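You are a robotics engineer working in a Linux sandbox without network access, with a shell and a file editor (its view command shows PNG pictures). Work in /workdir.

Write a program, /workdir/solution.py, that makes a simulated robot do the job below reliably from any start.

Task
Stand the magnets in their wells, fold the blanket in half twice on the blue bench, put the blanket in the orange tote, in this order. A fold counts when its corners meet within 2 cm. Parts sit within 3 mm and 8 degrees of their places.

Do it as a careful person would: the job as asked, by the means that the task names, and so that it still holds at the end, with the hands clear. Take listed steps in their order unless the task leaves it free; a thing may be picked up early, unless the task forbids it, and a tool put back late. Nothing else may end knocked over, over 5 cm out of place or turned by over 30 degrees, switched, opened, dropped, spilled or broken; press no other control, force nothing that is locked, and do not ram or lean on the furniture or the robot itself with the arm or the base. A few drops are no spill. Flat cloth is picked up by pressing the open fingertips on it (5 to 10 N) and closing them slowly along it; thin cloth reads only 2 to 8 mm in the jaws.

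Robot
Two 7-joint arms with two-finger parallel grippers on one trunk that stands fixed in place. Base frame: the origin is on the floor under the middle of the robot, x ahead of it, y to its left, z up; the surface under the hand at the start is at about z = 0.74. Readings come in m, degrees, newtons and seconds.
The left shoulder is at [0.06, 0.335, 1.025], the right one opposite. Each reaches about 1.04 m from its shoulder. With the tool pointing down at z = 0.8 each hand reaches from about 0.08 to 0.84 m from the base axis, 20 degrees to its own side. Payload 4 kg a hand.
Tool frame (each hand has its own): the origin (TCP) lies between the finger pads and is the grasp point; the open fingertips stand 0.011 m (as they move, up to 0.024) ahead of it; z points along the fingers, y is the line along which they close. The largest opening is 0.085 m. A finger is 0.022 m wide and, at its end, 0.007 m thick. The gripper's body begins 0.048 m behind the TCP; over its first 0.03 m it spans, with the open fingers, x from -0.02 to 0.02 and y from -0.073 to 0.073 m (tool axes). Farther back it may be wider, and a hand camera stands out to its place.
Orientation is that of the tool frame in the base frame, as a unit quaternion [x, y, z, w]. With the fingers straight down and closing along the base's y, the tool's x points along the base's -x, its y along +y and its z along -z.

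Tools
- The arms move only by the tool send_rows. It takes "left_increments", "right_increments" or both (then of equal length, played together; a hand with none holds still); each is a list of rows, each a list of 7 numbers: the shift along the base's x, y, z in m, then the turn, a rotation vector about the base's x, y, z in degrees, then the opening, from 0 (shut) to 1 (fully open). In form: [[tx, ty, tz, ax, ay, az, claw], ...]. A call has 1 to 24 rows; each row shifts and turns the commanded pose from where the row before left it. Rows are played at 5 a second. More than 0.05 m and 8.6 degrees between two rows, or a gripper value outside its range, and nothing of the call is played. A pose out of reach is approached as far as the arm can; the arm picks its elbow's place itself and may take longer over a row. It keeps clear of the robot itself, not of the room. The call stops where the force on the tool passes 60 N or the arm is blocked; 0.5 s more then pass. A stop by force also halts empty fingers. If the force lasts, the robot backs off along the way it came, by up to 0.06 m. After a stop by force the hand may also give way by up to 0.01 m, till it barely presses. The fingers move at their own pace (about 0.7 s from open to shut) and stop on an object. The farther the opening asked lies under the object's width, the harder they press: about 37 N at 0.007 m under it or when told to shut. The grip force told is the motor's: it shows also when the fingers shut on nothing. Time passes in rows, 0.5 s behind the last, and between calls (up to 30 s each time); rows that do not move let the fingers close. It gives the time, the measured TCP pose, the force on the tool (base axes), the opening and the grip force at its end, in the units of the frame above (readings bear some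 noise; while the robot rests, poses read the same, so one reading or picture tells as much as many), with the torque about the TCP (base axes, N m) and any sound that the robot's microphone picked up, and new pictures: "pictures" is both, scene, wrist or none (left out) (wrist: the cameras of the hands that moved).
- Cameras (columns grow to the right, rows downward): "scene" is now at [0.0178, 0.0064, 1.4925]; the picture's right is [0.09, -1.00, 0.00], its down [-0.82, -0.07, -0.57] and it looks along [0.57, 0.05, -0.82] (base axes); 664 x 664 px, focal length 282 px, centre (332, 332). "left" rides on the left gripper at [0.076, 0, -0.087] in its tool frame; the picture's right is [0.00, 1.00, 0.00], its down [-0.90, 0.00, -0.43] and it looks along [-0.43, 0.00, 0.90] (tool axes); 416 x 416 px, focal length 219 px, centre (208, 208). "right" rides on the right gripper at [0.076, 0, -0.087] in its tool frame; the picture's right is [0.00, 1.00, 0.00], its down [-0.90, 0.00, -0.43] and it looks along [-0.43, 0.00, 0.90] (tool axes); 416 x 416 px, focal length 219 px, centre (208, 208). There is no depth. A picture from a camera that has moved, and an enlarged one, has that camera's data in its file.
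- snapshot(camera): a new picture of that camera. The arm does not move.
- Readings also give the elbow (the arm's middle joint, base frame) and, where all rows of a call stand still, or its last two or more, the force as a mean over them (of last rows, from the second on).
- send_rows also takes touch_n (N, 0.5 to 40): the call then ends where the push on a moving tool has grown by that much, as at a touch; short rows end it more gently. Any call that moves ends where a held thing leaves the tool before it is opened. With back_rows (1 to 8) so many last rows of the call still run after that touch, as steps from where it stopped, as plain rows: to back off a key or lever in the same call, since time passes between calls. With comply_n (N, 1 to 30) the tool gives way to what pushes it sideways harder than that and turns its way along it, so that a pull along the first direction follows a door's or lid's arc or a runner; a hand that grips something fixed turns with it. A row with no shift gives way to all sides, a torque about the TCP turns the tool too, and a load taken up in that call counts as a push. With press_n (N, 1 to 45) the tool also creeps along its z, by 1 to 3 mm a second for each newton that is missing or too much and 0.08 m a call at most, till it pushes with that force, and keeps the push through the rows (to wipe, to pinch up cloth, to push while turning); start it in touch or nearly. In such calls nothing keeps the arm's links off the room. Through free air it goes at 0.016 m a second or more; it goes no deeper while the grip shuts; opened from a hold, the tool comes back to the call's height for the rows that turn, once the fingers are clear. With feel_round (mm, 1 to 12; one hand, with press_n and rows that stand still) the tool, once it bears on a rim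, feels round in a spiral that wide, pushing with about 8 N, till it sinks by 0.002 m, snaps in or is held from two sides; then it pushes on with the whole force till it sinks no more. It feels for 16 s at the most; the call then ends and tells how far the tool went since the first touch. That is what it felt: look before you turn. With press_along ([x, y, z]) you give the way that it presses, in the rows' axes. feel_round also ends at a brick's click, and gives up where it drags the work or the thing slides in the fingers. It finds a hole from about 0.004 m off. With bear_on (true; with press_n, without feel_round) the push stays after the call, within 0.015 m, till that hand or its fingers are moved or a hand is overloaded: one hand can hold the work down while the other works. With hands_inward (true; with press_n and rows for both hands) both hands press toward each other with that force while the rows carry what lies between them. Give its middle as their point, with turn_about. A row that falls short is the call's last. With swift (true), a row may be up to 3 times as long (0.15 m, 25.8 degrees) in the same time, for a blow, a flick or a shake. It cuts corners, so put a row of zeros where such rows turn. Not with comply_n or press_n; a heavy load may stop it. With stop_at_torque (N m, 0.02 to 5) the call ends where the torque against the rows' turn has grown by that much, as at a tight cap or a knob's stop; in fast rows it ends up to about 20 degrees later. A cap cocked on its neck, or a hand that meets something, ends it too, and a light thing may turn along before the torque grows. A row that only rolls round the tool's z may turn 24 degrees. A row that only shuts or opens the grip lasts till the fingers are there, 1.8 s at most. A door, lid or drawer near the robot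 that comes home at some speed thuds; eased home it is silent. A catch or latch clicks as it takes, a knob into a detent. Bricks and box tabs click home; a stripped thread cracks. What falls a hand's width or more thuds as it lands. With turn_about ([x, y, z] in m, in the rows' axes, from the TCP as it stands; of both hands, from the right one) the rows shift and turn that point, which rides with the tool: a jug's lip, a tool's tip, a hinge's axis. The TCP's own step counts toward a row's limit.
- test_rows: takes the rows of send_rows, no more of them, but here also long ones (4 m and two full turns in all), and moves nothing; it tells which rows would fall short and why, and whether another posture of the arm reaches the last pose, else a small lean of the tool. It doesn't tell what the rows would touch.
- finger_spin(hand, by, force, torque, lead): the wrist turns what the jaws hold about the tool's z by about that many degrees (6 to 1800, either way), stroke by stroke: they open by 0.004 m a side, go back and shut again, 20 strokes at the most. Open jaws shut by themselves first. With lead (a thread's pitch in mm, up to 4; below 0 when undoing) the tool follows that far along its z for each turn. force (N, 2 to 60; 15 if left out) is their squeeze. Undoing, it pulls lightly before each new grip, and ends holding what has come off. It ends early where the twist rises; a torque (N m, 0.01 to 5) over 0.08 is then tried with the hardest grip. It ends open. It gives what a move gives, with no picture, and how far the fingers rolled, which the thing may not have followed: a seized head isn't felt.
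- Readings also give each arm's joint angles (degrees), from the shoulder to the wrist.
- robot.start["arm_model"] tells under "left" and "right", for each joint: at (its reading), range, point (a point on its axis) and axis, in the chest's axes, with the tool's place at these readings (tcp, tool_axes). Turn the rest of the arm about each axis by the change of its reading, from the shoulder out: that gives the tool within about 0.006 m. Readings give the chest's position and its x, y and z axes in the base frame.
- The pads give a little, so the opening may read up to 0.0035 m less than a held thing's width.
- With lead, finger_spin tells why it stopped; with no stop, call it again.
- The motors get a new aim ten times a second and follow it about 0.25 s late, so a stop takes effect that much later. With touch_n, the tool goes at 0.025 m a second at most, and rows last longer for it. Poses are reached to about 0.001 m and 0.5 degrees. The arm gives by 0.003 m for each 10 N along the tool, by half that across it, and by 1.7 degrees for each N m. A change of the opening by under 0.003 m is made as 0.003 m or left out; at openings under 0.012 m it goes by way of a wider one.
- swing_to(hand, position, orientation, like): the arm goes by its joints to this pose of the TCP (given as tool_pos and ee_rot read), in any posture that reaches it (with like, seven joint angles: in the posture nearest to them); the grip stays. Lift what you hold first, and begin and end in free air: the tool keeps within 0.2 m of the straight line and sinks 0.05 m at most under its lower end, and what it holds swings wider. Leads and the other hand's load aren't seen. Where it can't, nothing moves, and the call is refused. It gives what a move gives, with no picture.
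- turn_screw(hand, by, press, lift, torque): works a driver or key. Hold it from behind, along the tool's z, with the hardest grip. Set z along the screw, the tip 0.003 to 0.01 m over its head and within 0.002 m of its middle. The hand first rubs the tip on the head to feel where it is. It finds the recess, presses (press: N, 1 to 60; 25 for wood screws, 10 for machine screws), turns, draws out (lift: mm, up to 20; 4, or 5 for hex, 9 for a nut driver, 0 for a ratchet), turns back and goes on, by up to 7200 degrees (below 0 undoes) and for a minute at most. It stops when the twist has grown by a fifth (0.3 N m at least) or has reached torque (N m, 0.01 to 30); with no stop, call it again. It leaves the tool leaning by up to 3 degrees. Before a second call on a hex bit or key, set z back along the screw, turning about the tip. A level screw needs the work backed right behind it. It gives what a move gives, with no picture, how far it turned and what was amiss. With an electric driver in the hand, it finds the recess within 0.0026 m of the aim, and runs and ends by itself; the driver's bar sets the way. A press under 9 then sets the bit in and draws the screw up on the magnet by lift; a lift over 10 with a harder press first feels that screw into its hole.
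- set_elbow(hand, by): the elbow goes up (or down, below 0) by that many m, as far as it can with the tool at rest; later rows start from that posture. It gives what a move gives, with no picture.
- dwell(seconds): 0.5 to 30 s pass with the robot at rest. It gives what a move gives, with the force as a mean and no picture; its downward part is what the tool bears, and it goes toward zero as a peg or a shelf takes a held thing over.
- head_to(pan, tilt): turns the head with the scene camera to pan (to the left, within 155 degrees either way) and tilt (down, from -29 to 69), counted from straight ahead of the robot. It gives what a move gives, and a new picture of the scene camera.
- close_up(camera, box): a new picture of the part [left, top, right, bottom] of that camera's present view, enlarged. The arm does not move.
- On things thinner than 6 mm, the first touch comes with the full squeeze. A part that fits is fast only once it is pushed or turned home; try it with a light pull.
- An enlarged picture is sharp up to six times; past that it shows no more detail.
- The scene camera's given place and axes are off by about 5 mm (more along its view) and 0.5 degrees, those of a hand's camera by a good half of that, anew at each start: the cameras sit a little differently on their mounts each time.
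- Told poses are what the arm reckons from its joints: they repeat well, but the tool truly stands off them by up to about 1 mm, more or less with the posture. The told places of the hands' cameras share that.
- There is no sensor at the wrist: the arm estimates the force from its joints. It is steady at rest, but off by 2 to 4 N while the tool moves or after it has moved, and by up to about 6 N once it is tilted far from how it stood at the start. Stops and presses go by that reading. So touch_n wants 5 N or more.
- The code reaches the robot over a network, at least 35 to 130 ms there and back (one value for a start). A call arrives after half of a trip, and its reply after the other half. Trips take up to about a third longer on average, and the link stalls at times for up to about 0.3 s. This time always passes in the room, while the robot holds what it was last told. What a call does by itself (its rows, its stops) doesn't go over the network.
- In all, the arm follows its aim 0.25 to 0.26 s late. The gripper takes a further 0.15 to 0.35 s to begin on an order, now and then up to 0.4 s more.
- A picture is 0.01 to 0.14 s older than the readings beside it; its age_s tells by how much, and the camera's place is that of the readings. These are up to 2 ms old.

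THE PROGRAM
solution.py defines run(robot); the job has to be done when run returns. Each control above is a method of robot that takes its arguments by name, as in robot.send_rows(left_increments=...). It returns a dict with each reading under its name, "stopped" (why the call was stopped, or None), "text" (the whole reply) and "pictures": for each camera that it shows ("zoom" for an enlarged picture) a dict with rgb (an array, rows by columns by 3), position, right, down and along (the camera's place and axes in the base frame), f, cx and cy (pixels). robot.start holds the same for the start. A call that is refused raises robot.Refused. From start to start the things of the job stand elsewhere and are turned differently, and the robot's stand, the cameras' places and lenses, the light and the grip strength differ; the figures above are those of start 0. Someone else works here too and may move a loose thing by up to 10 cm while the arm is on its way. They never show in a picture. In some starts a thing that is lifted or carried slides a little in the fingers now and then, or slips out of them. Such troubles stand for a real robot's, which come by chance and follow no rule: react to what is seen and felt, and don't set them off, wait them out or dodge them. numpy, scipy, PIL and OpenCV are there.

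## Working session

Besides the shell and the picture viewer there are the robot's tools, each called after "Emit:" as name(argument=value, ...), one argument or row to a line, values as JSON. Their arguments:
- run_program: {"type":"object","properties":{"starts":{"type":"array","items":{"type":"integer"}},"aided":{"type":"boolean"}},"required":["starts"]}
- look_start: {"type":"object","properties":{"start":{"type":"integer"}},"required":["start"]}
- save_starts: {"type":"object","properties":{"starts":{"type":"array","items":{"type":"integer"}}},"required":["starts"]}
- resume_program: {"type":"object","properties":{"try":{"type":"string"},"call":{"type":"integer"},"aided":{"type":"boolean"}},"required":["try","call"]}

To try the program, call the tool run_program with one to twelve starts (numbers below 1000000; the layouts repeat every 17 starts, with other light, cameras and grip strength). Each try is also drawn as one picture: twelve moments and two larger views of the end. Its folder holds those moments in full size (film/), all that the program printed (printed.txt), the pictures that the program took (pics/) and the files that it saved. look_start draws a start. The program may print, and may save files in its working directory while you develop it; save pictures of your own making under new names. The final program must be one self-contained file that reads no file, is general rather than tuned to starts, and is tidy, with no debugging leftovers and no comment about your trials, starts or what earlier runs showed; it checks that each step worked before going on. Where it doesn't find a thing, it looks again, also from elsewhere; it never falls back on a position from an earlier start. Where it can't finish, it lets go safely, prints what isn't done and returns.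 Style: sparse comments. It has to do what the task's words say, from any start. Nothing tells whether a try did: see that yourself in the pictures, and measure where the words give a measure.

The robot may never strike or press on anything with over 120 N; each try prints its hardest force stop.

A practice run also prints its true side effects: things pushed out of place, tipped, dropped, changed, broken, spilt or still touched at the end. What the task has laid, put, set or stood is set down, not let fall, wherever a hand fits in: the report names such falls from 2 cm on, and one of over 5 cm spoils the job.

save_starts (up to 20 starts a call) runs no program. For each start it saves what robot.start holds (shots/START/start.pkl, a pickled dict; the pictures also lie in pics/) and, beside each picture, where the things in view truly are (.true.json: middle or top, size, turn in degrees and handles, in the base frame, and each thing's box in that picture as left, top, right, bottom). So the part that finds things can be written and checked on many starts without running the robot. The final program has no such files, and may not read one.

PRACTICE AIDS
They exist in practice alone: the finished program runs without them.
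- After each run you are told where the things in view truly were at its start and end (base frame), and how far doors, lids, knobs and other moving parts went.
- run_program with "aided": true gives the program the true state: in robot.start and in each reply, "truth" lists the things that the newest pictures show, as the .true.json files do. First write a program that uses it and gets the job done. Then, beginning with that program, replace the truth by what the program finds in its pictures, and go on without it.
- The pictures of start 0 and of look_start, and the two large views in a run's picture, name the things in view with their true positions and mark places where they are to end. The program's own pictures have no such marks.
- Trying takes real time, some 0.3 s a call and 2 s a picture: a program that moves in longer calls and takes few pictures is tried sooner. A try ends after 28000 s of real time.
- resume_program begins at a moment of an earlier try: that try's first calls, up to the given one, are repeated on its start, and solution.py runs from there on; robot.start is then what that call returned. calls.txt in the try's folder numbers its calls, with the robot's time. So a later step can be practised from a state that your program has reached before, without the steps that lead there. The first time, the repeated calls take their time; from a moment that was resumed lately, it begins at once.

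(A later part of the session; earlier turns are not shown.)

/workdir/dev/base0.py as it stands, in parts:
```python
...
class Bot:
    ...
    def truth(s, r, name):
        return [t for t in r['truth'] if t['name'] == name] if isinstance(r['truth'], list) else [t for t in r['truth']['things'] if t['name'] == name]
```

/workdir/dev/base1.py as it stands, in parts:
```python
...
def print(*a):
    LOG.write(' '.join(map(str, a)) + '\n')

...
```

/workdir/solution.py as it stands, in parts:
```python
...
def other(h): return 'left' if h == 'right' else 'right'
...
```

View /workdir/v/a.png

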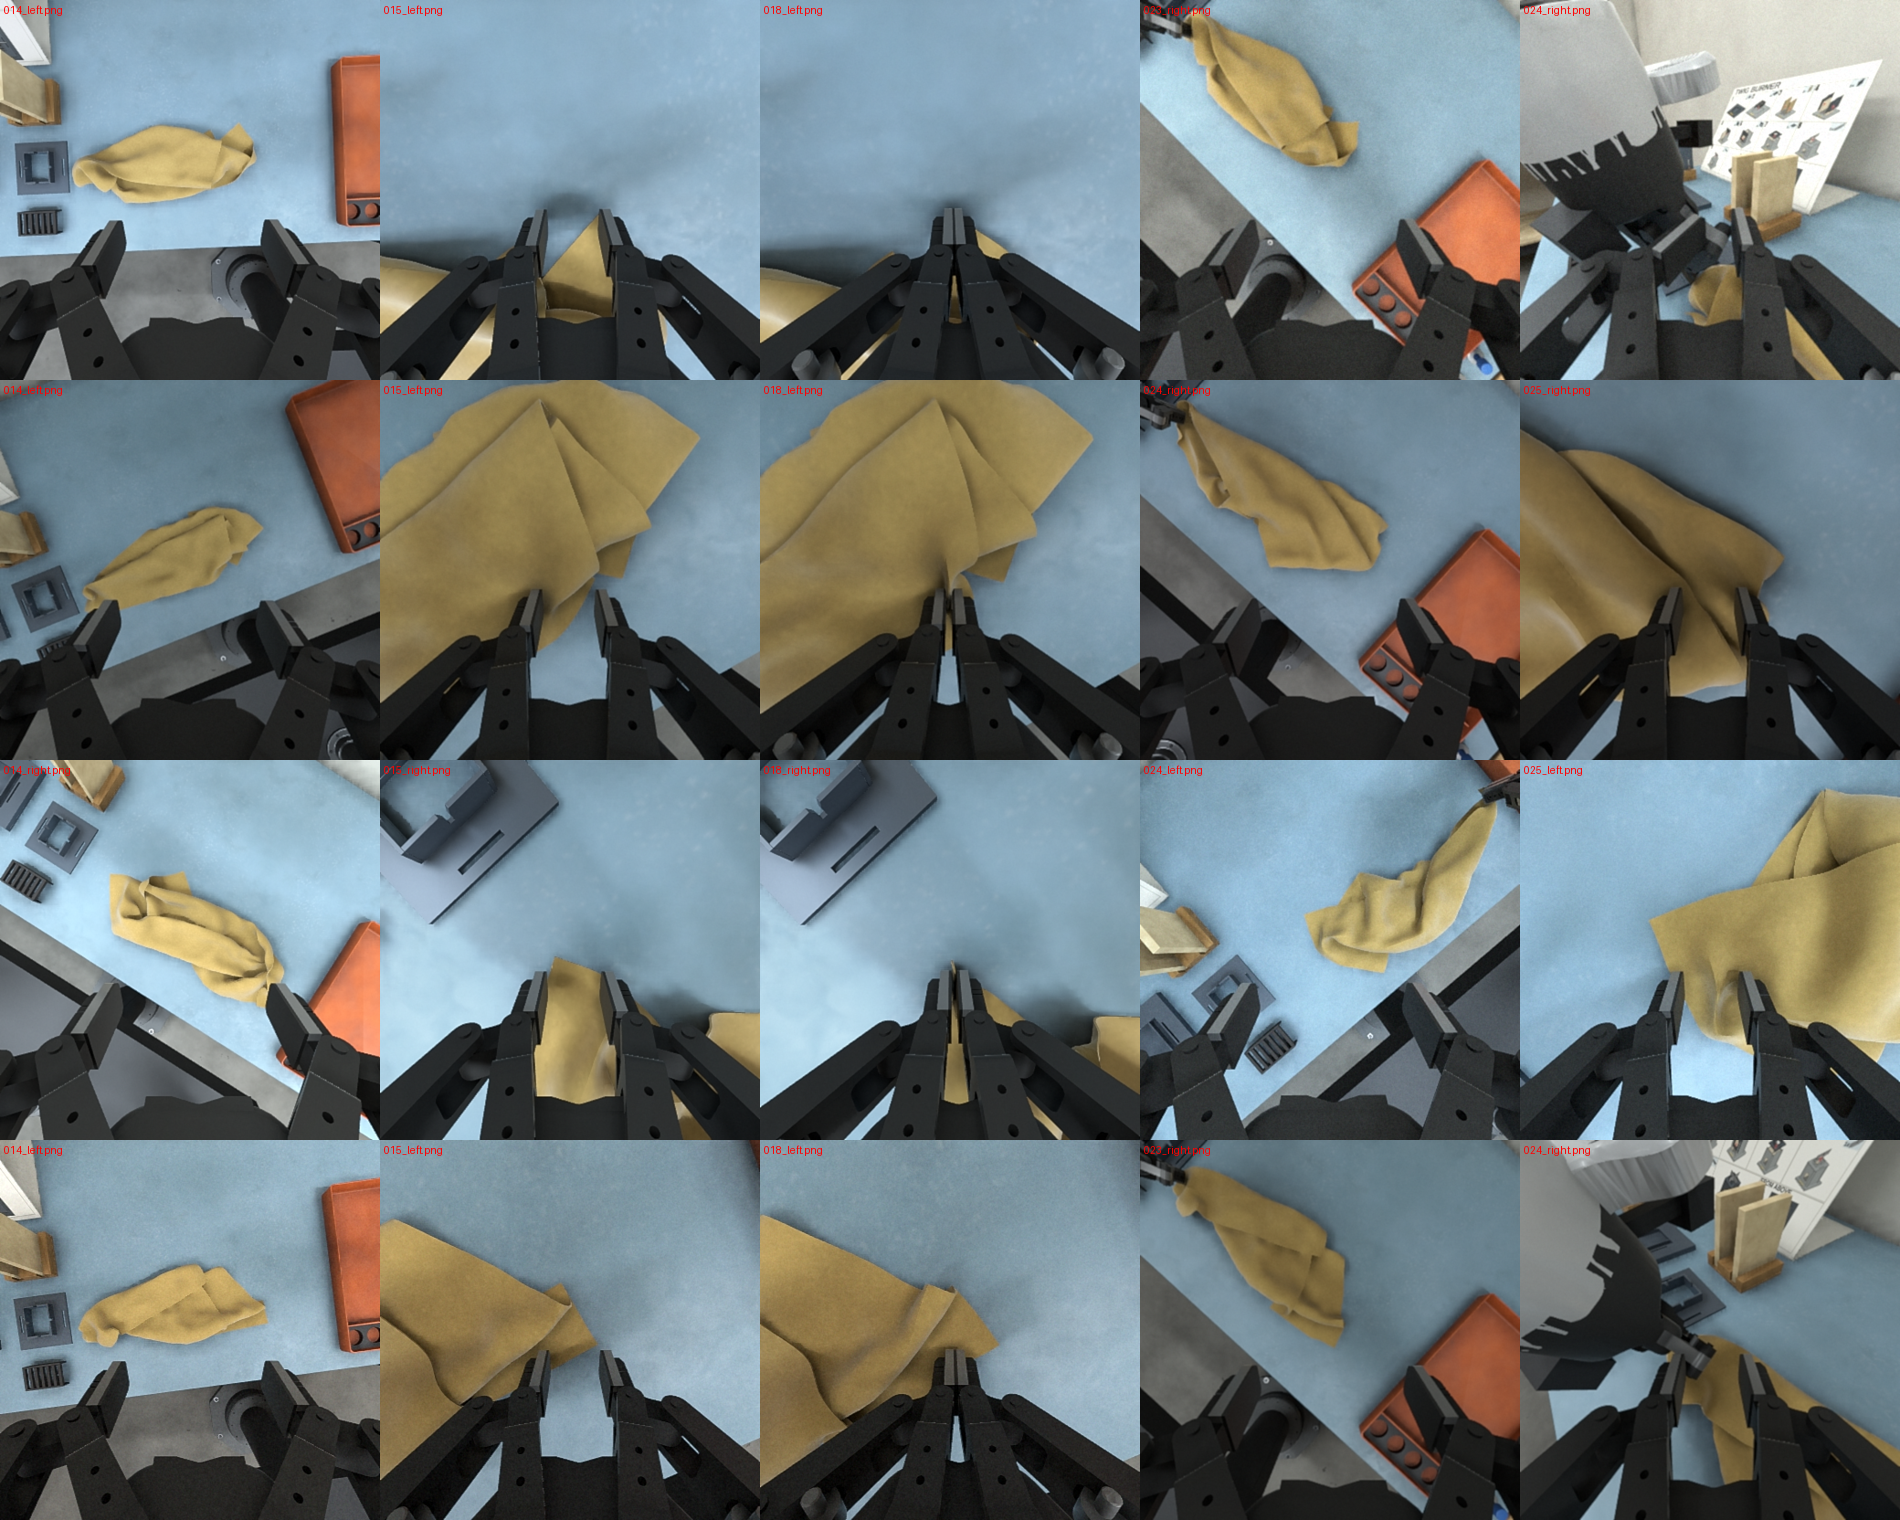

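View /workdir/v/b.png

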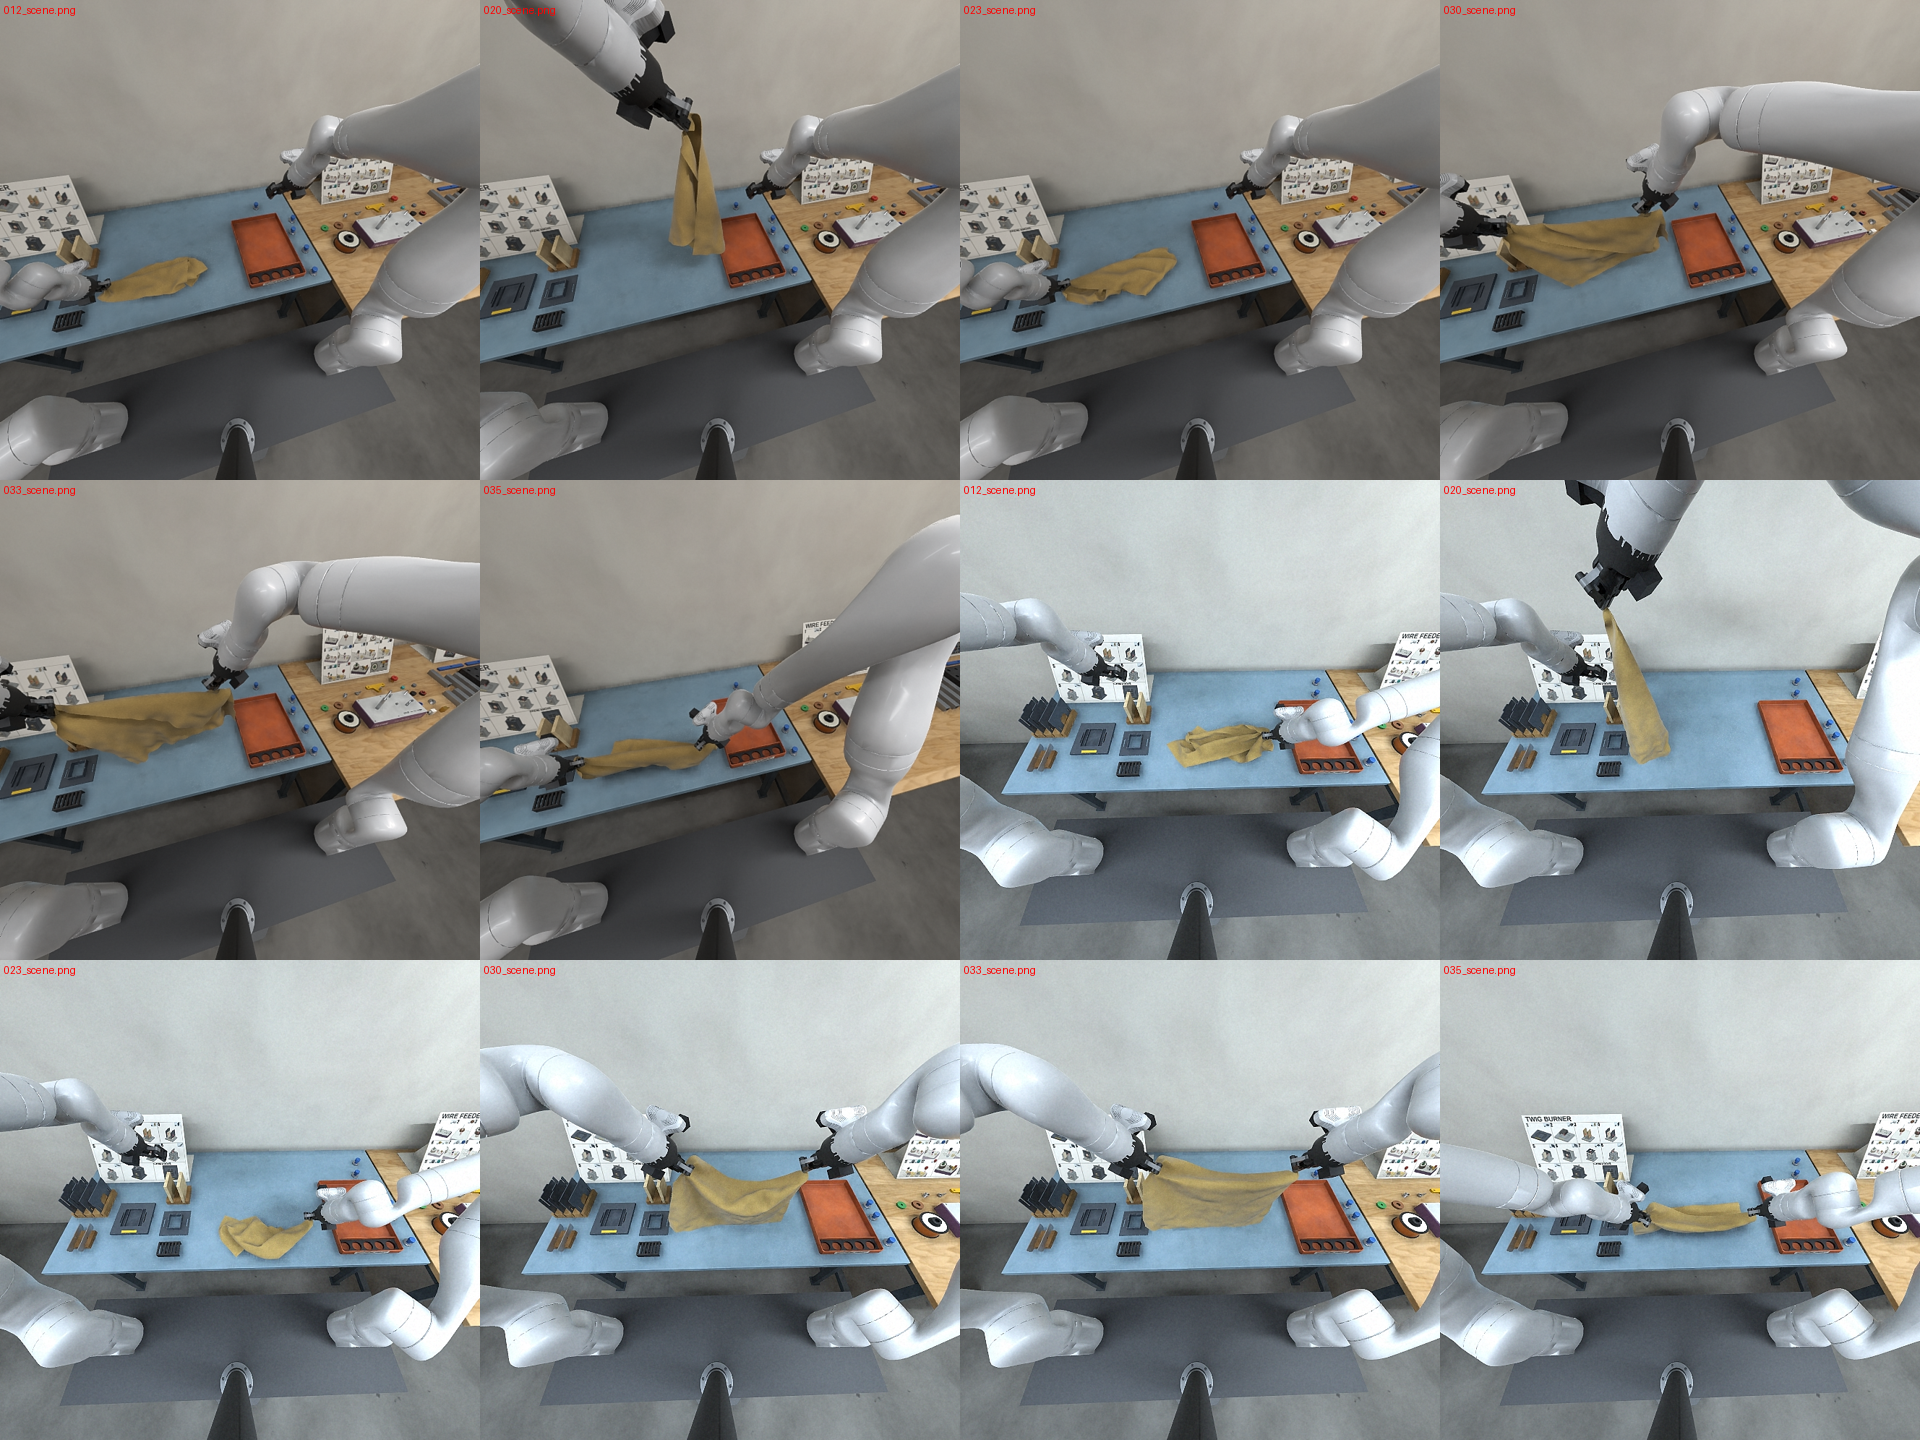

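```bash
cd /workdir; python3 - <<'EOF'
import pickle, json, numpy as np, cv2
np.set_printoptions(precision=2,suppress=True,linewidth=200)
def proj(p,X):
    d=np.asarray(X)-p['position']; z=d@p['along']; return np.stack([p['cx']+p['f']*(d@p['right'])/z,p['cy']+p['f']*(d@p['down'])/z],-1)
out={}
for s in range(17):
    d=pickle.load(open(f'shots/{s}/start.pkl','rb'))
    T={t['name']:t for t in json.load(open(f'shots/{s}/pics/000_scene.true.json'))['things']}
    a=np.radians(T['tote']['yaw']+90); U=np.array([np.cos(a),np.sin(a),0]); V=np.array([-U[1],U[0],0]); O=np.array(T['tote']['centre']); O[2]=.74
    for c,p in d['pictures'].items():
        im=cv2.GaussianBlur(p['rgb'],(0,0),1).astype(float)+1
        for n,X in dict(cloth=np.array(T['blanket']['centre'])+0.01*np.array([0,0,1]),bench=O+0.2*V-0.12*U,tote=O,wood=O-0.3*V-0.2*U).items():
            x,y=proj(p,X).astype(int)
            if 3<x<im.shape[1]-4 and 3<y<(im.shape[0]-4 if c=='scene' else 225):
                v=np.median(im[y-3:y+4,x-3:x+4].reshape(-1,3),0)
                out.setdefault(n,[]).append([v[1]/v[0],v[2]/v[1],v[1]])
for n,v in out.items():
    v=np.array(v); print(n,len(v)); print('  g/r',np.sort(v[:,0])); print('  b/g',np.sort(v[:,1]))
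EOF
```

```text
cloth 20
  g/r [0.8  0.82 0.82 0.83 0.83 0.84 0.84 0.84 0.84 0.85 0.85 0.86 0.86 0.86 0.87 0.88 0.89 0.89 0.9  1.05]
  b/g [0.59 0.6  0.63 0.64 0.64 0.64 0.64 0.65 0.65 0.66 0.66 0.67 0.68 0.68 0.69 0.69 0.71 0.72 0.78 1.04]
bench 38
  g/r [1.09 1.1  1.12 1.12 1.13 1.13 1.14 1.15 1.16 1.16 1.17 1.17 1.17 1.18 1.18 1.18 1.18 1.18 1.18 1.18 1.19 1.19 1.2  1.2  1.2  1.21 1.21 1.22 1.22 1.23 1.23 1.24 1.24 1.24 1.24 1.25 1.26 1.27]
  b/g [1.01 1.02 1.03 1.05 1.05 1.06 1.06 1.06 1.06 1.06 1.07 1.07 1.08 1.08 1.08 1.09 1.09 1.09 1.09 1.09 1.09 1.1  1.1  1.1  1.1  1.11 1.11 1.11 1.11 1.12 1.12 1.12 1.14 1.15 1.15 1.16 1.16 1.18]
tote 36
  g/r [0.48 0.49 0.49 0.49 0.49 0.5  0.5  0.5  0.5  0.51 0.51 0.52 0.52 0.52 0.52 0.52 0.52 0.53 0.53 0.53 0.53 0.53 0.53 0.53 0.54 0.54 0.54 0.54 0.54 0.55 0.55 0.56 0.56 0.56 0.57 0.6 ]
  b/g [0.55 0.56 0.56 0.56 0.59 0.59 0.6  0.6  0.6  0.6  0.61 0.61 0.61 0.61 0.61 0.61 0.62 0.62 0.62 0.62 0.62 0.62 0.62 0.63 0.63 0.64 0.64 0.65 0.65 0.65 0.65 0.66 0.68 0.68 0.72 0.73]
wood 31
  g/r [0.78 0.79 0.79 0.8  0.8  0.8  0.8  0.81 0.81 0.82 0.82 0.82 0.82 0.83 0.83 0.83 0.84 0.84 0.84 0.84 0.85 0.85 0.85 0.85 0.85 0.86 0.87 0.87 0.88 1.   1.07]
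  b/g [0.65 0.66 0.68 0.69 0.69 0.7  0.7  0.7  0.7  0.71 0.71 0.72 0.72 0.72 0.72 0.73 0.73 0.73 0.73 0.73 0.74 0.74 0.74 0.74 0.75 0.75 0.75 0.76 0.76 0.96 1.06]
```

```bash
cd /workdir; cat > dev/core.py <<'EOF'
"""Stand the magnets in their wells, fold the blanket twice, and lay it in the tote."""
import itertools
import math

import cv2
import numpy as np
from scipy import ndimage, optimize
from scipy.spatial.transform import Rotation

HANDS = ('left', 'right')
SIDE = {'left': 1, 'right': -1}
OTHER = {'left': 'right', 'right': 'left'}
UP = np.array([0.0, 0.0, 1.0])

SHOULDER = {h: np.array([0.06, 0.335 * SIDE[h], 1.025]) for h in HANDS}
UPPER_ARM, FOREARM, WRIST_TO_TIP = 0.421, 0.314, 0.333
TIP = 0.024
STROKE = 0.085
TOP = 0.74


class Setback(Exception):
    """A step did not work out."""


# ---------------------------------------------------------------- geometry
# A pose is [x, y, z, heading, tilt]: the place of the shut fingertips, the way
# the hand's camera faces, and the lean of the fingers from straight down to that way.

def norm(v):
    return np.linalg.norm(v, axis=-1)


def unit(v):
    return v / norm(v)[..., None]


def way(degrees):
    a = np.radians(degrees)
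    return np.stack([np.cos(a), np.sin(a), np.zeros_like(a)], -1)


def heading(v):
    return np.degrees(np.arctan2(v[..., 1], v[..., 0]))


def wrap(degrees):
    return (degrees + 180) % 360 - 180


def at(p, z):
    q = np.array(p, float)
    q[..., 2] = z
    return q


def pose(p, az, tilt):
    p = np.asarray(p, float)
    return np.stack(np.broadcast_arrays(p[..., 0], p[..., 1], p[..., 2], az, tilt), -1)


def moved(q, by):
    return q + np.r_[by, 0, 0]


def axes(q):
    t = np.radians(q[..., 4:5])
    f = way(q[..., 3])
    x, z = f * np.cos(t) + UP * np.sin(t), f * np.sin(t) - UP * np.cos(t)
    return x, np.cross(z, x), z


def rotation(q):
    return Rotation.from_matrix(np.stack(axes(q), -1))


def outward(hand, p):
    return heading(p[..., :3] - SHOULDER[hand])


def joints(hand, q):
    """Wrist and raised elbow for a pose."""
    wrist = q[..., :3] - WRIST_TO_TIP * axes(q)[2]
    span = norm(wrist - SHOULDER[hand])[..., None]
    along = (wrist - SHOULDER[hand]) / span
    foot = np.clip((UPPER_ARM ** 2 - FOREARM ** 2 + span ** 2) / (2 * span), 0, UPPER_ARM)
    lift = unit(UP - along[..., 2:] * along)
    return wrist, SHOULDER[hand] + foot * along + np.sqrt(UPPER_ARM ** 2 - foot ** 2) * lift


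def strain(hand, q):
    """0 where the arm is at ease, 1 near the end of a joint's range."""
    wrist, elbow = joints(hand, q)
    span = norm(wrist - SHOULDER[hand])
    bend = np.degrees(np.arccos(np.clip((unit(wrist - elbow) * axes(q)[2]).sum(-1), -1, 1)))
    turn = np.abs(wrap(q[..., 3] - outward(hand, wrist)))
    parts = [(span - 0.63) / 0.09, (0.36 - span) / 0.09, (bend - 85) / 27, (turn - 100) / 50]
    return sum(np.maximum(p, 0) ** 2 for p in parts)


def easiest(hand, p, az=None, tilt=25, tilts=(0, 40), swing=0):
    """The least strained pose at each point p, near the wished heading and tilt, and its cost."""
    p = np.asarray(p, float)
    az = outward(hand, p) if az is None else np.broadcast_to(az, p.shape[:-1])
    turns, leans = np.meshgrid(np.arange(-swing, swing + 1, 15), np.arange(tilts[0], tilts[1] + 1, 5))
    turns, leans = turns.ravel(), leans.ravel()
    q = pose(p[..., None, :], az[..., None] + turns, leans)
    cost = strain(hand, q) + (turns / 150) ** 2 + ((leans - tilt) / 80) ** 2
    best = cost.argmin(-1)[..., None, None]
    return np.take_along_axis(q, best, -2)[..., 0, :], cost.min(-1)


HAND_BALLS = np.array([  # tool x, tool y, distance behind the tips, radius
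    [0, 0, 0.02, 0.022], [0, 0.04, 0.075, 0.03], [0, -0.04, 0.075, 0.03], [0, 0, 0.13, 0.045],
    [0.076, 0, 0.125, 0.03], [-0.076, 0, 0.125, 0.03], [0.06, 0, 0.175, 0.045],
    [0, 0, 0.2, 0.045], [0, 0, 0.27, 0.045], [0, 0, 0.333, 0.055]])
RADII = np.r_[HAND_BALLS[:, 3], np.full(7, 0.055)]


def balls(hand, q):
    x, y, z = (a[..., None, :] for a in axes(q))
    wrist, elbow = (a[..., None, :] for a in joints(hand, q))
    s = np.array([0.25, 0.5, 0.75, 1.0])[:, None]
    b = HAND_BALLS
    return np.concatenate([q[..., None, :3] + b[:, :1] * x + b[:, 1:2] * y - b[:, 2:3] * z,
                           wrist + s * (elbow - wrist), elbow + s[:3] * (SHOULDER[hand] - elbow)], -2)


def clearance(poses):
    """Free space between the two arms."""
    a, b = (balls(h, poses[h]) for h in HANDS)
    return (norm(a[..., :, None, :] - b[..., None, :, :]) - RADII[:, None] - RADII).min((-1, -2))


# ---------------------------------------------------------------- pictures

class View:
    def __init__(self, picture):
        self.rgb = np.asarray(picture['rgb'])
        self.place = np.asarray(picture['position'], float)
        self.axes = np.array([picture['right'], picture['down'], picture['along']], float)
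        self.f = picture['f']
        self.centre = np.array([picture['cx'], picture['cy']]) - 0.5
        soft = cv2.GaussianBlur(self.rgb.astype(np.float32), (0, 0), 0.8) + 2
        self.r, self.g, self.b = np.moveaxis(soft, -1, 0)

    def pixel(self, points):
        d = (points - self.place) @ self.axes.T
        return self.centre + self.f * d[..., :2] / np.maximum(d[..., 2:], 1e-3)

    def ray(self, pixels):
        d = (np.asarray(pixels, float) - self.centre) / self.f
        return d @ self.axes[:2] + self.axes[2]

    def ground(self, pixels, z=TOP):
        ray = self.ray(pixels)
        return self.place + ray * (z - self.place[2]) / ray[..., 2:]

    def sample(self, image, points, outside=0.0):
        px = self.pixel(points)
        return ndimage.map_coordinates(image.astype(np.float32), [px[..., 1], px[..., 0]], order=1, cval=outside)

    def yellow(self):
        return (self.b < 0.8 * self.g) & (self.g > 0.68 * self.r) & (self.g < 0.99 * self.r) & (self.r > 35)

    def blue(self):
        return (self.b > 1.12 * self.r) & (self.g > 1.05 * self.r) & (self.g > 0.8 * self.b) & (self.g > 55)

    def orange(self):
        return (self.g < 0.66 * self.r) & (self.b < 0.9 * self.g) & (self.r > 60)


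# ---------------------------------------------------------------- motion

class Arms:
    def __init__(self, robot):
        self.robot = robot
        self.now = robot.start
        self.claw = {h: 1.0 for h in HANDS}

    def call(self, name, **arguments):
        try:
            reply = getattr(self.robot, name)(**arguments)
        except self.robot.Refused as refusal:
            raise Setback(f'{name} was refused: {refusal}') from refusal
        if 'left_tool_pos' in reply:
            self.now = reply
        return reply

    def look(self, camera):
        return View(self.call('snapshot', camera=camera)['pictures'][camera])

    def zoom(self, camera, view, point, half):
        """An enlarged picture of the part of a view that lies round a point."""
        size = view.rgb.shape[0]
        half = int(min(half, size // 2))
        x, y = np.clip(view.pixel(point), half, size - half).astype(int).tolist()
        reply = self.call('close_up', camera=camera, box=[x - half, y - half, x + half, y + half])
        return View(reply['pictures']['zoom'])

    def gap(self, hand):
        return self.now[hand + '_finger_gap']

    def holds(self, hand):
        return self.claw[hand] == 0 and self.gap(hand) > 0.0006

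    def turned(self, hand):
        return Rotation.from_quat(self.now[hand + '_ee_rot'])

    def tip(self, hand):
        return np.array(self.now[hand + '_tool_pos']) + self.turned(hand).apply([0, 0, TIP])

    def pose(self, hand):
        _, y, z = self.turned(hand).as_matrix().T
        az = heading(y) + 90
        return pose(self.tip(hand), wrap(az), math.degrees(math.atan2(z @ way(az), -z[2])))

    def play(self, rows, pictures='none', **options):
        count = len(next(iter(rows.values())))
        for i in range(0, count, 24):
            part = {h + '_increments': np.asarray(r[i:i + 24], float).tolist() for h, r in rows.items()}
            reply = self.call('send_rows', pictures=pictures if i + 24 >= count else 'none', **part, **options)
            if reply['stopped']:
                break
        return reply

    def route(self, ways, step, ease):
        """Poses of both hands, row by row, along the given waypoints."""
        knots = {}
        for h, points in ways.items():
            k = np.array([self.pose(h), *points])
            out = outward(h, k)
            k[:, 3] = out + wrap(k[:, 3] - out)
            knots[h] = k
        legs = [np.diff(k, axis=0) for k in knots.values()]
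        length = np.max([np.maximum(norm(d[:, :3]) / step, norm(d[:, 3:]) / 7.5) for d in legs], 0)
        marks = np.r_[0, np.cumsum(length + 1e-6)]
        pace = np.ones(math.ceil(marks[-1]))
        if ease and len(pace) > 1:
            pace = np.r_[0.25, 0.6, pace[1:], 0.6, 0.25]
        times = np.r_[0, np.cumsum(pace)] / pace.sum() * marks[-1]
        return {h: np.stack([np.interp(times, marks, k[:, i]) for i in range(5)], 1) for h, k in knots.items()}

    def glide(self, ways, step=0.045, rest=0, ease=True, pictures='none', **options):
        """Moves the hands together through their waypoints, and checks that they got there."""
        track = self.route(ways, step, ease)
        room = clearance({h: track.get(h, self.pose(h)) for h in HANDS})
        if room[1:].min() < min(0.0, room[0] - 0.003):
            raise Setback('the arms would meet')
        rows = {}
        for h, q in track.items():
            turn = Rotation.concatenate([self.turned(h), rotation(q[1:])])
            place = q[:, :3] - turn.apply([0, 0, TIP])
            steps = np.c_[np.diff(place, axis=0), (turn[1:] * turn[:-1].inv()).as_rotvec(degrees=True)]
            steps[:, 3:] /= np.maximum(norm(steps[:, 3:]) / 8.5, 1)[:, None]
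            steps = np.r_[steps, np.zeros((rest, 6))]
            rows[h] = np.c_[steps, np.full(len(steps), self.claw[h])]
        reply = self.play(rows, pictures, **options)
        if not options and any(norm(self.tip(h) - q[-1, :3]) > 0.02 for h, q in track.items()):
            raise Setback('a hand did not get to its place')
        return reply

    def go(self, hand, *points, **options):
        return self.glide({hand: points}, **options)

    def view_from(self, hand, *points, rest=0):
        reply = self.go(hand, *points, rest=rest, pictures='wrist')
        return View(reply['pictures'][hand]) if hand in reply['pictures'] else self.look(hand)

    def swing(self, hand, q):
        """Goes by the joints, to a posture with the elbow up and the wrist mid-range."""
        turn = rotation(q)
        like = [-SIDE[hand] * float(outward(hand, q)), 25, 0, 85, 0, 50, 0]
        like[0] = -float(outward(hand, q))
        self.call('swing_to', hand=hand, position=(q[:3] - turn.apply([0, 0, TIP])).tolist(),
                  orientation=turn.as_quat().tolist(), like=like)

    def grip(self, hands, opening):
        for h in hands:
            self.claw[h] = min(opening / STROKE, 1.0)
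        self.play({h: [[0] * 6 + [self.claw[h]]] for h in hands})
EOF
grep -h "left_joint\|right_joint" runs/003_start0/printed.txt | head -4; python3 - <<'EOF'
import pickle,numpy as np
for s in (0,4,9):
    d=pickle.load(open(f'/workdir/shots/{s}/start.pkl','rb'))
    for h,sy in (('left',.335),('right',-.335)):
        p=np.array(d[h+'_tool_pos']); print(h, round(np.degrees(np.arctan2(p[1]-sy,p[0]-.06))), d[h+'_joint angles'], np.round(d['arm_model'][h]['axis'][0],1))
EOF
```

```text
left_joint angles: [-18.8, 41.7, -29.2, 68.3, 19.6, 74.7, 170.7]
right_joint angles: [-16.4, 43.7, -54.4, 97.9, 40.5, 60.1, 128.1]
dict_keys(['stopped', 'text', 'time', 'left_tool_pos', 'left_ee_rot', 'left_ft_force', 'left_ft_torque', 'left_finger_gap', 'left_grasp_force', 'left_joint angles', 'left_elbow', 'right_tool_pos', 'right_ee_rot', 'right_ft_force', 'right_ft_torque', 'right_finger_gap', 'right_grasp_force', 'right_joint angles', 'right_elbow', "left joints allow a turn about the tool's z of", "right joints allow a turn about the tool's z of", 'chest position', 'chest axes', 'head pan, tilt', 'truth', 'pictures'])
left_joint angles: [-18.8, 41.7, -29.2, 68.3, 19.6, 74.7, 170.7]
left -24 [-4.5, 16.2, -37.1, 88.1, 9.8, 79.1, 146.6] [ 0.  0. -1.]
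right 4 [-38.0, 31.3, -66.8, 87.2, 29.0, 80.5, 149.5] [0. 0. 1.]
left -49 [53.3, 24.0, 7.0, 77.8, -3.0, 78.4, 133.8] [ 0.  0. -1.]
right -90 [-84.9, 5.7, 5.6, 99.3, -0.6, 75.0, -89.4] [0. 0. 1.]
left -49 [45.8, 24.1, -3.5, 81.5, 1.5, 74.4, 130.7] [ 0.  0. -1.]
right -36 [-19.6, 24.6, 27.0, 75.8, -11.0, 82.1, -134.0] [0. 0. 1.]
```

```bash
cd /workdir; python3 - <<'EOF'
s=open('dev/core.py').read()
s=s.replace("        like[0] = -float(outward(hand, q))\n","")
open('dev/core.py','w').write(s)
EOF
cat > dev/bench_truth.py <<'EOF'


class Bench:
    def __init__(self, tote):
        self.ahead = way(tote['yaw'] + 90.0); self.left = np.cross(UP, self.ahead); self.origin = at(tote['centre'], TOP)
        self.middle = self.origin + 0.42 * self.left
        u, v = np.meshgrid(np.arange(-0.2, 0.42, 0.02), np.arange(0.13, 0.7, 0.02))
        self.spots = self.origin + u.reshape(-1, 1) * self.ahead + v.reshape(-1, 1) * self.left

    def room(self, p):
        u, v = (p[..., :3] - self.origin) @ self.ahead, (p[..., :3] - self.origin) @ self.left
        return np.minimum.reduce([u + 0.21, 0.42 - u, v - 0.118, 0.71 - v])
EOF
cat > dev/cloth.py <<'EOF'


# ---------------------------------------------------------------- the blanket

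SHORT, LONG = 0.35, 0.48
DIAGONAL = math.hypot(SHORT, LONG)
HANG_Z = 1.53


class Outline:
    """The blanket as one picture shows it, laid onto the bench top."""
    CELL = 0.0015

    def __init__(self, view, bench, centre, radius=0.45, z=TOP + 0.002):
        ticks = np.arange(-radius, radius, self.CELL)
        self.corner = at(centre, z) - [radius, radius, 0]
        cells = at(centre, z) + np.stack([*np.meshgrid(ticks, ticks), np.zeros((len(ticks),) * 2)], -1)
        warm = (view.r - view.b) / (view.r + view.b)
        mask = (view.sample(warm, cells, -1) > 0.06) & (view.sample(view.g / view.r, cells) > 0.68)
        mask &= (view.sample(view.r, cells) > 35) & (bench.room(cells) > -0.03)
        mask = cv2.morphologyEx(mask.astype(np.uint8), cv2.MORPH_OPEN, np.ones((3, 3), np.uint8))
        rings = cv2.findContours(mask, cv2.RETR_EXTERNAL, cv2.CHAIN_APPROX_NONE)[0]
        ring = max(rings, key=cv2.contourArea, default=None)
        if ring is None or cv2.contourArea(ring) * self.CELL ** 2 < 0.003:
            raise Setback('the blanket is not in view')
        self.mask = cv2.drawContours(np.zeros_like(mask), [ring], -1, 1, -1) > 0
        self.inside = cells[self.mask]
        self.rim = cells[ring[:, 0, 1], ring[:, 0, 0]]
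        self.area = self.mask.sum() * self.CELL ** 2
        self.centre = self.inside.mean(0)

    def lobe(self, point, radius=0.04):
        """The share of a disc round a rim point that is cloth, and the way into the cloth."""
        near = self.inside[norm(self.inside - point) < radius]
        return len(near) * self.CELL ** 2 / (math.pi * radius ** 2), unit(near.mean(0) - point)


class Blanket:
    def __init__(self, arms, bench):
        self.arms, self.bench = arms, bench
        self.plan_hanging()

    def rest_pose(self, hand):
        p = SHOULDER[hand] + 0.5 * way(outward(hand, self.bench.middle) + SIDE[hand] * 40)
        return pose(at(p, 1.06), outward(hand, p), 25)

    def withdraw(self, *hands):
        ways = {}
        for h in hands:
            q = self.arms.pose(h)
            ways[h] = [moved(q, -0.05 * axes(q)[2] + max(0.92 - q[2], 0) * UP), self.rest_pose(h)]
        self.arms.glide(ways)

    def survey(self, hand, centre, height=0.33):
        """The outline from above."""
        eye = at(centre, TOP + height) - 0.03 * way(outward(hand, centre))
        q = easiest(hand, eye, tilts=(0, 70))[0]
        self.arms.claw[hand] = 1.0
        here = self.arms.pose(hand)
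        view = self.arms.view_from(hand, moved(here, max(0.88 - here[2], 0) * UP), q)
        return Outline(view, self.bench, centre)

    def pinch(self, hand, q, opening=0.036):
        """Presses the open fingertips on the cloth and shuts them along it."""
        arms = self.arms
        arms.claw[hand] = opening / STROKE
        arms.go(hand, pose(at(q[:3], TOP + 0.09), *q[3:]), pose(at(q[:3], TOP + 0.008), *q[3:]))
        gaps = np.r_[opening, np.linspace(opening, 0.013, 5), 0]
        rows = np.c_[np.zeros((len(gaps), 6)), gaps / STROKE]
        arms.play({hand: rows}, press_n=7, press_along=[0, 0, -1])
        arms.claw[hand] = 0
        arms.go(hand, moved(arms.pose(hand), 0.02 * UP))
        return arms.holds(hand)

    def take_any(self):
        """Pinches the heap at its most pointed end."""
        arms = self.arms
        centre = self.bench.middle
        hand = min(HANDS, key=lambda h: easiest(h, centre)[1])
        for attempt in range(4):
            outline = self.survey(hand, centre)
            centre = outline.centre
            rim = outline.rim[::8]
            lobes = [outline.lobe(p) for p in rim]
            inward = np.array([d for _, d in lobes])
            q, cost = easiest(hand, rim + (0.03 + 0.012 * attempt) * inward, swing=30)
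            cost = cost + 3 * np.array([s for s, _ in lobes]) - 2 * norm(rim - centre) + (self.bench.room(q) < 0.04)
            if self.pinch(hand, q[cost.argmin()], 0.04 + 0.01 * attempt):
                return hand
        raise Setback('could not pick up the blanket')

    def plan_hanging(self):
        """A place over the free bench where either hand can hold the blanket up for the other."""
        spots = self.bench.spots[self.bench.room(self.bench.spots) > 0.13][::3]
        total = 2 * np.maximum(0.2 - self.bench.room(spots), 0)
        holds, takes = {}, {}
        turns = heading(self.bench.ahead) + np.arange(-75, 76, 7.5)
        for h in HANDS:
            holds[h], cost = easiest(h, at(spots, HANG_Z), tilt=70, tilts=(50, 120), swing=60)
            q = pose(at(spots, 0.97)[:, None], turns, 100)
            x, y, z = (np.concatenate([a, np.zeros(a.shape[:-1] + (2,))], -1) for a in axes(q))
            effort = np.max([strain(h, q + d) for d in (0.05 * z, -0.17 * z + 0.06 * y, -0.17 * z - 0.06 * y)], 0)
            effort += (wrap(turns - outward(h, spots)[:, None] + SIDE[h] * 20) / 150) ** 2
            takes[h] = turns[effort.argmin(1)]
            total += cost + effort.min(1)
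        best = total.argmin()
        self.axis = spots[best]
        self.hold_pose = {h: holds[h][best] for h in HANDS}
        self.take_heading = {h: takes[h][best] for h in HANDS}

    def hoist(self, hand):
        arms = self.arms
        q = arms.pose(hand)
        arms.go(hand, moved(q, max(0.95 - q[2], 0) * UP), self.hold_pose[hand])
        if not arms.holds(hand):
            raise Setback('the blanket slipped out')

    def hanging_mask(self, view):
        labels, _ = ndimage.label(view.yellow())
        x = view.pixel(at(self.axis, view.place[2] + 0.13))[0]
        strip = labels[:6, max(int(x) - 110, 0):int(x) + 110]
        counts = np.bincount(strip.ravel(), minlength=2)[1:]
        return ndimage.binary_dilation(np.isin(labels, 1 + np.flatnonzero(counts > 12)))

    def lowest_end(self, taker):
        """The lowest end of the hanging blanket, carved out of two views from the side."""
        arms, holder = self.arms, OTHER[taker]
        arms.claw[taker] = 1.0
        front = pose(at(self.axis, 0.955), self.take_heading[taker], 100)
        _, y, z = axes(front)
        posts = [moved(front, -0.17 * z + s * y) for s in (-0.06, 0.06)]
        ticks = np.arange(-0.13, 0.131, 0.004)
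        for _ in range(3):
            posts.sort(key=lambda q: norm(q[:3] - arms.tip(taker)))
            views = [arms.view_from(taker, posts[0], rest=3), arms.view_from(taker, posts[1])]
            levels = views[0].place[2] + np.arange(-0.05, 0.13, 0.003)
            cells = at(self.axis, 0) + np.stack(np.meshgrid(ticks, ticks, levels), -1).reshape(-1, 3)
            for view in views:
                cells = cells[view.sample(self.hanging_mask(view), cells) > 0.5]
            if len(cells) > 60:
                low = np.sort(cells[:, 2])[2]
                end = cells[cells[:, 2] < low + 0.005].mean(0)
                for rise in (0.01, 0.02):
                    layer = cells[(abs(cells[:, 2] - low - rise) < 0.004) & (norm((cells - end)[:, :2]) < 0.03)]
                    end = layer.mean(0) if len(layer) else end
                return at(end, low + 0.022), arms.tip(holder)[2] - low
            arms.go(holder, moved(arms.pose(holder), -0.14 * UP))
        raise Setback('the hanging blanket is not in view')

    def catch_lowest(self, taker):
        """Takes the lowest end with the free hand; gives the length that hung."""
        arms = self.arms
        for _ in range(3):
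            end, length = self.lowest_end(taker)
            q = pose(end, self.take_heading[taker], 100)
            z = axes(q)[2]
            arms.go(taker, moved(q, -0.07 * z), moved(q, 0.02 * z), step=0.03)
            arms.grip([taker], 0)
            if arms.holds(taker):
                return length
            arms.grip([taker], STROKE)
            arms.go(taker, moved(q, -0.12 * z))
        raise Setback('could not catch the hanging end')

    def pair(self, centre, forward, width, tilt=45, tilts=(0, 90), swing=45):
        """Poses of both hands side by side, and their cost."""
        side = way(forward + 90)
        both = {h: easiest(h, centre + SIDE[h] * width / 2 * side, None, tilt, tilts, swing) for h in HANDS}
        return {h: both[h][0] for h in HANDS}, sum(both[h][1] for h in HANDS)

    def level(self, width):
        """Brings the two held ends to the same height, side by side."""
        arms = self.arms
        turns = heading(self.bench.ahead) + np.arange(-45.0, 46, 15)
        poses, cost = self.pair(at(self.axis, 1.25), turns, width, tilt=55)
        best = (cost + ((turns - heading(self.bench.ahead)) / 100) ** 2).argmin()
        arms.glide({h: [poses[h][best]] for h in HANDS})
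        return turns[best]

    def stretch(self, most):
        """Draws the hands apart until the cloth is taut; gives the span."""
        arms = self.arms
        line = arms.tip('left') - arms.tip('right')
        more = max(most - norm(line), 0.004) / 2 * unit(line)
        arms.glide({h: [moved(arms.pose(h), SIDE[h] * more)] for h in HANDS}, step=0.01, ease=False, touch_n=7)
        if not all(arms.holds(h) for h in HANDS):
            raise Setback('the blanket slipped out')
        return norm(arms.tip('left') - arms.tip('right'))

    def hold_diagonal(self):
        """Hand over hand, by the lowest end, until two opposite corners are held."""
        arms = self.arms
        holder = self.take_any()
        for _ in range(6):
            taker = OTHER[holder]
            self.hoist(holder)
            length = self.catch_lowest(taker)
            print('length', length)
            if length > DIAGONAL - 0.08:
                self.level(length - 0.07)
                span = self.stretch(DIAGONAL + 0.02)
                print('span', span)
                return span
            self.level(min(length - 0.08, 0.34))
            arms.grip([holder], STROKE)
            self.withdraw(holder)
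            holder = taker
        raise Setback('found no two opposite corners')
EOF
cat > dev/dbg.py <<'EOF'


import time as _time, traceback as _tb, builtins as _bi, json as _json
np.set_printoptions(precision=3, suppress=True, linewidth=220)
_LOG = open('log.txt', 'w', buffering=1)
def print(*a):
    _LOG.write('## ' + ' '.join(map(str, a)) + '\n')

class Spy:
    def __init__(s, robot):
        s.r = robot; s.start = robot.start; s.Refused = robot.Refused; s.n = 0; s.truth = {}; s.note(robot.start); s.t0 = _time.time(); s.last = None
    def note(s, r):
        for t in r.get('truth') or []: s.truth[t['name']] = t
    def corners(s): return np.array(s.truth['blanket']['own_corners'])
    def __getattr__(s, name):
        def f(**k):
            r = getattr(s.r, name)(**k); s.n += 1; s.note(r)
            who = '<'.join(x.name for x in _tb.extract_stack()[::-1] if x.name not in ('f', 'call', 'play', 'glide', 'go', '<module>', 'run', '<listcomp>', '<dictcomp>'))
            who = '<'.join(who.split('<')[:3])
            line = f'[{s.n}] {name} {who} t={r.get("time")} real={_time.time()-s.t0:.0f} {"+".join(r.get("pictures") or {})}'
            if 'time' in r:
                for h in HANDS:
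                    if h + '_increments' in k or k.get('hand') == h:
                        tip = np.array(r[h + '_tool_pos']) + Rotation.from_quat(r[h + '_ee_rot']).apply([0, 0, TIP])
                        line += f' | {h[0]} {tip} F{r[h+"_ft_force"]} gap {r[h+"_finger_gap"]} g{r[h+"_grasp_force"]} q{np.round(r[h+"_joint angles"]).astype(int)}'
            _LOG.write(line + '\n')
            for l in r['text'].split('\n'):
                if not l.startswith(('left_', 'right_', 'time', 'chest', 'head pan', 'left joints', 'right joints', 'taken', 'stops so far')): _LOG.write('     > ' + l[:200] + '\n')
            if 'blanket' in s.truth and s.truth['blanket']['own_corners'] != s.last:
                s.last = s.truth['blanket']['own_corners']
                _LOG.write(f'     c {s.last} open {s.truth["blanket"]["lies_open"]} top {s.truth["blanket"]["top_z"]}\n')
            return r
        return f
EOF
cat > dev/t1.py <<'EOF'

def run(robot):
    robot = Spy(robot)
    try:
        arms = Arms(robot)
        bench = Bench(robot.truth['tote'])
        b = Blanket(arms, bench)
        print(b.axis, b.hold_pose, b.take_heading)
        for h in HANDS: arms.swing(h, b.rest_pose(h))
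        b.hold_diagonal()
        arms.look('scene')
    except Exception:
        print(_tb.format_exc())
        arms.look('scene')
EOF
cat dev/core.py dev/bench_truth.py dev/cloth.py dev/dbg.py dev/t1.py > solution.py
cat > dev/chk_plan.py <<'EOF'
import json,time,sys
exec(open('/workdir/dev/core.py').read()+open('/workdir/dev/bench_truth.py').read()+open('/workdir/dev/cloth.py').read())
np.set_printoptions(precision=2,suppress=True,linewidth=200)
for s in (0,1,2,4,7,9,15):
    T={t['name']:t for t in json.load(open(f'/workdir/shots/{s}/pics/000_scene.true.json'))['things']}
    be=Bench(T['tote']); t=time.time(); b=Blanket(None,be)
    d=b.axis-be.origin
    print(s,round(time.time()-t,2),np.array([d@be.ahead,d@be.left]),{h:(b.hold_pose[h][3:],round(float(strain(h,b.hold_pose[h])),2),b.take_heading[h],round(float(strain(h,pose(at(b.axis,.97),b.take_heading[h],100))),2)) for h in HANDS},
      [round(float(clearance({h:b.hold_pose[h],OTHER[h]:pose(at(b.axis,1.1),b.take_heading[OTHER[h]],100)})),2) for h in HANDS])
EOF
python3 dev/chk_plan.py
```

```text
0 0.02 [0.06 0.31] {'left': (array([-12.72,  80.  ]), 0.02, np.float64(-52.5), 0.15), 'right': (array([ 40.53, 105.  ]), 0.04, np.float64(75.0), 0.0)} [0.31, 0.26]
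1 0.02 [0.12 0.37] {'left': (array([-21.63,  80.  ]), 0.0, np.float64(-60.0), 0.18), 'right': (array([37.18, 90.  ]), 0.02, np.float64(75.0), 0.01)} [0.32, 0.3]
2 0.02 [-0.    0.33] {'left': (array([-7.13, 75.  ]), 0.01, np.float64(-45.0), 0.32), 'right': (array([ 46.97, 105.  ]), 0.06, np.float64(75.0), 0.0)} [0.32, 0.26]
4 0.02 [-0.06  0.47] {'left': (array([-46.73, 105.  ]), 0.01, np.float64(-90.0), 0.0), 'right': (array([ 8.63, 75.  ]), 0.01, np.float64(-30.0), 0.32)} [0.1, 0.34]
7 0.02 [0.06 0.43] {'left': (array([-35.43,  85.  ]), 0.0, np.float64(-75.0), 0.15), 'right': (array([29.98, 80.  ]), 0.0, np.float64(67.5), 0.24)} [0.32, 0.33]
9 0.02 [0.12 0.49] {'left': (array([-34.19,  85.  ]), 0.0, np.float64(-75.0), 0.14), 'right': (array([30.32, 80.  ]), 0.0, np.float64(67.5), 0.21)} [0.31, 0.33]
15 0.02 [0.06 0.37] {'left': (array([-20.35,  85.  ]), 0.0, np.float64(-60.0), 0.1), 'right': (array([35.36, 95.  ]), 0.01, np.float64(75.0), 0.0)} [0.31, 0.29]
```

```bash
cd /workdir; python3 - <<'EOF'
s=open('dev/cloth.py').read()
s=s.replace("HANG_Z = 1.53","HANG_Z, CATCH_Z, CATCH_TILT = 1.58, 0.985, 95")
s=s.replace("np.arange(-75, 76, 7.5)","np.arange(-67.5, 68, 7.5)")
s=s.replace("q = pose(at(spots, 0.97)[:, None], turns, 100)","q = pose(at(spots, CATCH_Z)[:, None], turns, CATCH_TILT)")
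s=s.replace("pose(at(self.axis, 0.955), self.take_heading[taker], 100)","pose(at(self.axis, CATCH_Z), self.take_heading[taker], CATCH_TILT)")
s=s.replace("pose(end, self.take_heading[taker], 100)","pose(end, self.take_heading[taker], CATCH_TILT)")
s=s.replace("np.arange(-0.05, 0.13, 0.003)","np.arange(-0.06, 0.1, 0.003)")
s=s.replace("view.place[2] + 0.13","view.place[2] + 0.1").replace("-0.14 * UP","-0.12 * UP").replace("        for _ in range(3):\n            posts.sort","        for _ in range(4):\n            posts.sort")
open('dev/cloth.py','w').write(s)
EOF
python3 dev/chk_plan.py | sed 's/np.float64//g; s/array//g'; cat dev/core.py dev/bench_truth.py dev/cloth.py dev/dbg.py dev/t1.py > solution.py
```

```text
0 0.02 [0.06 0.31] {'left': (([-12.72,  90.  ]), 0.0, (-52.5), 0.15), 'right': (([ 40.53, 115.  ]), 0.11, (67.5), 0.0)} [0.33, 0.29]
1 0.02 [0.12 0.31] {'left': (([-26.57,  90.  ]), 0.01, (-67.5), 0.12), 'right': (([33.23, 95.  ]), 0.01, (67.5), 0.06)} [0.34, 0.33]
2 0.02 [-0.    0.29] {'left': (([-11.11,  85.  ]), 0.0, (-52.5), 0.27), 'right': (([ 45., 110.]), 0.06, (15.0), 0.0)} [0.22, 0.3]
4 0.02 [-0.06  0.51] {'left': (([-43.88, 110.  ]), 0.12, (-82.5), 0.0), 'right': (([10.93, 85.  ]), 0.01, (-30.0), 0.24)} [0.13, 0.35]
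7 0.02 [0.12 0.49] {'left': (([-28.12,  90.  ]), 0.02, (-67.5), 0.11), 'right': (([31.83, 95.  ]), 0.0, (67.5), 0.07)} [0.34, 0.33]
9 0.02 [0.18 0.51] {'left': (([-29.95,  95.  ]), 0.0, (-67.5), 0.07), 'right': (([29.22, 95.  ]), 0.0, (67.5), 0.08)} [0.33, 0.33]
15 0.02 [0.06 0.33] {'left': (([-23.53,  95.  ]), 0.0, (-60.0), 0.08), 'right': (([ 32.83, 100.  ]), 0.03, (67.5), 0.01)} [0.33, 0.32]
```

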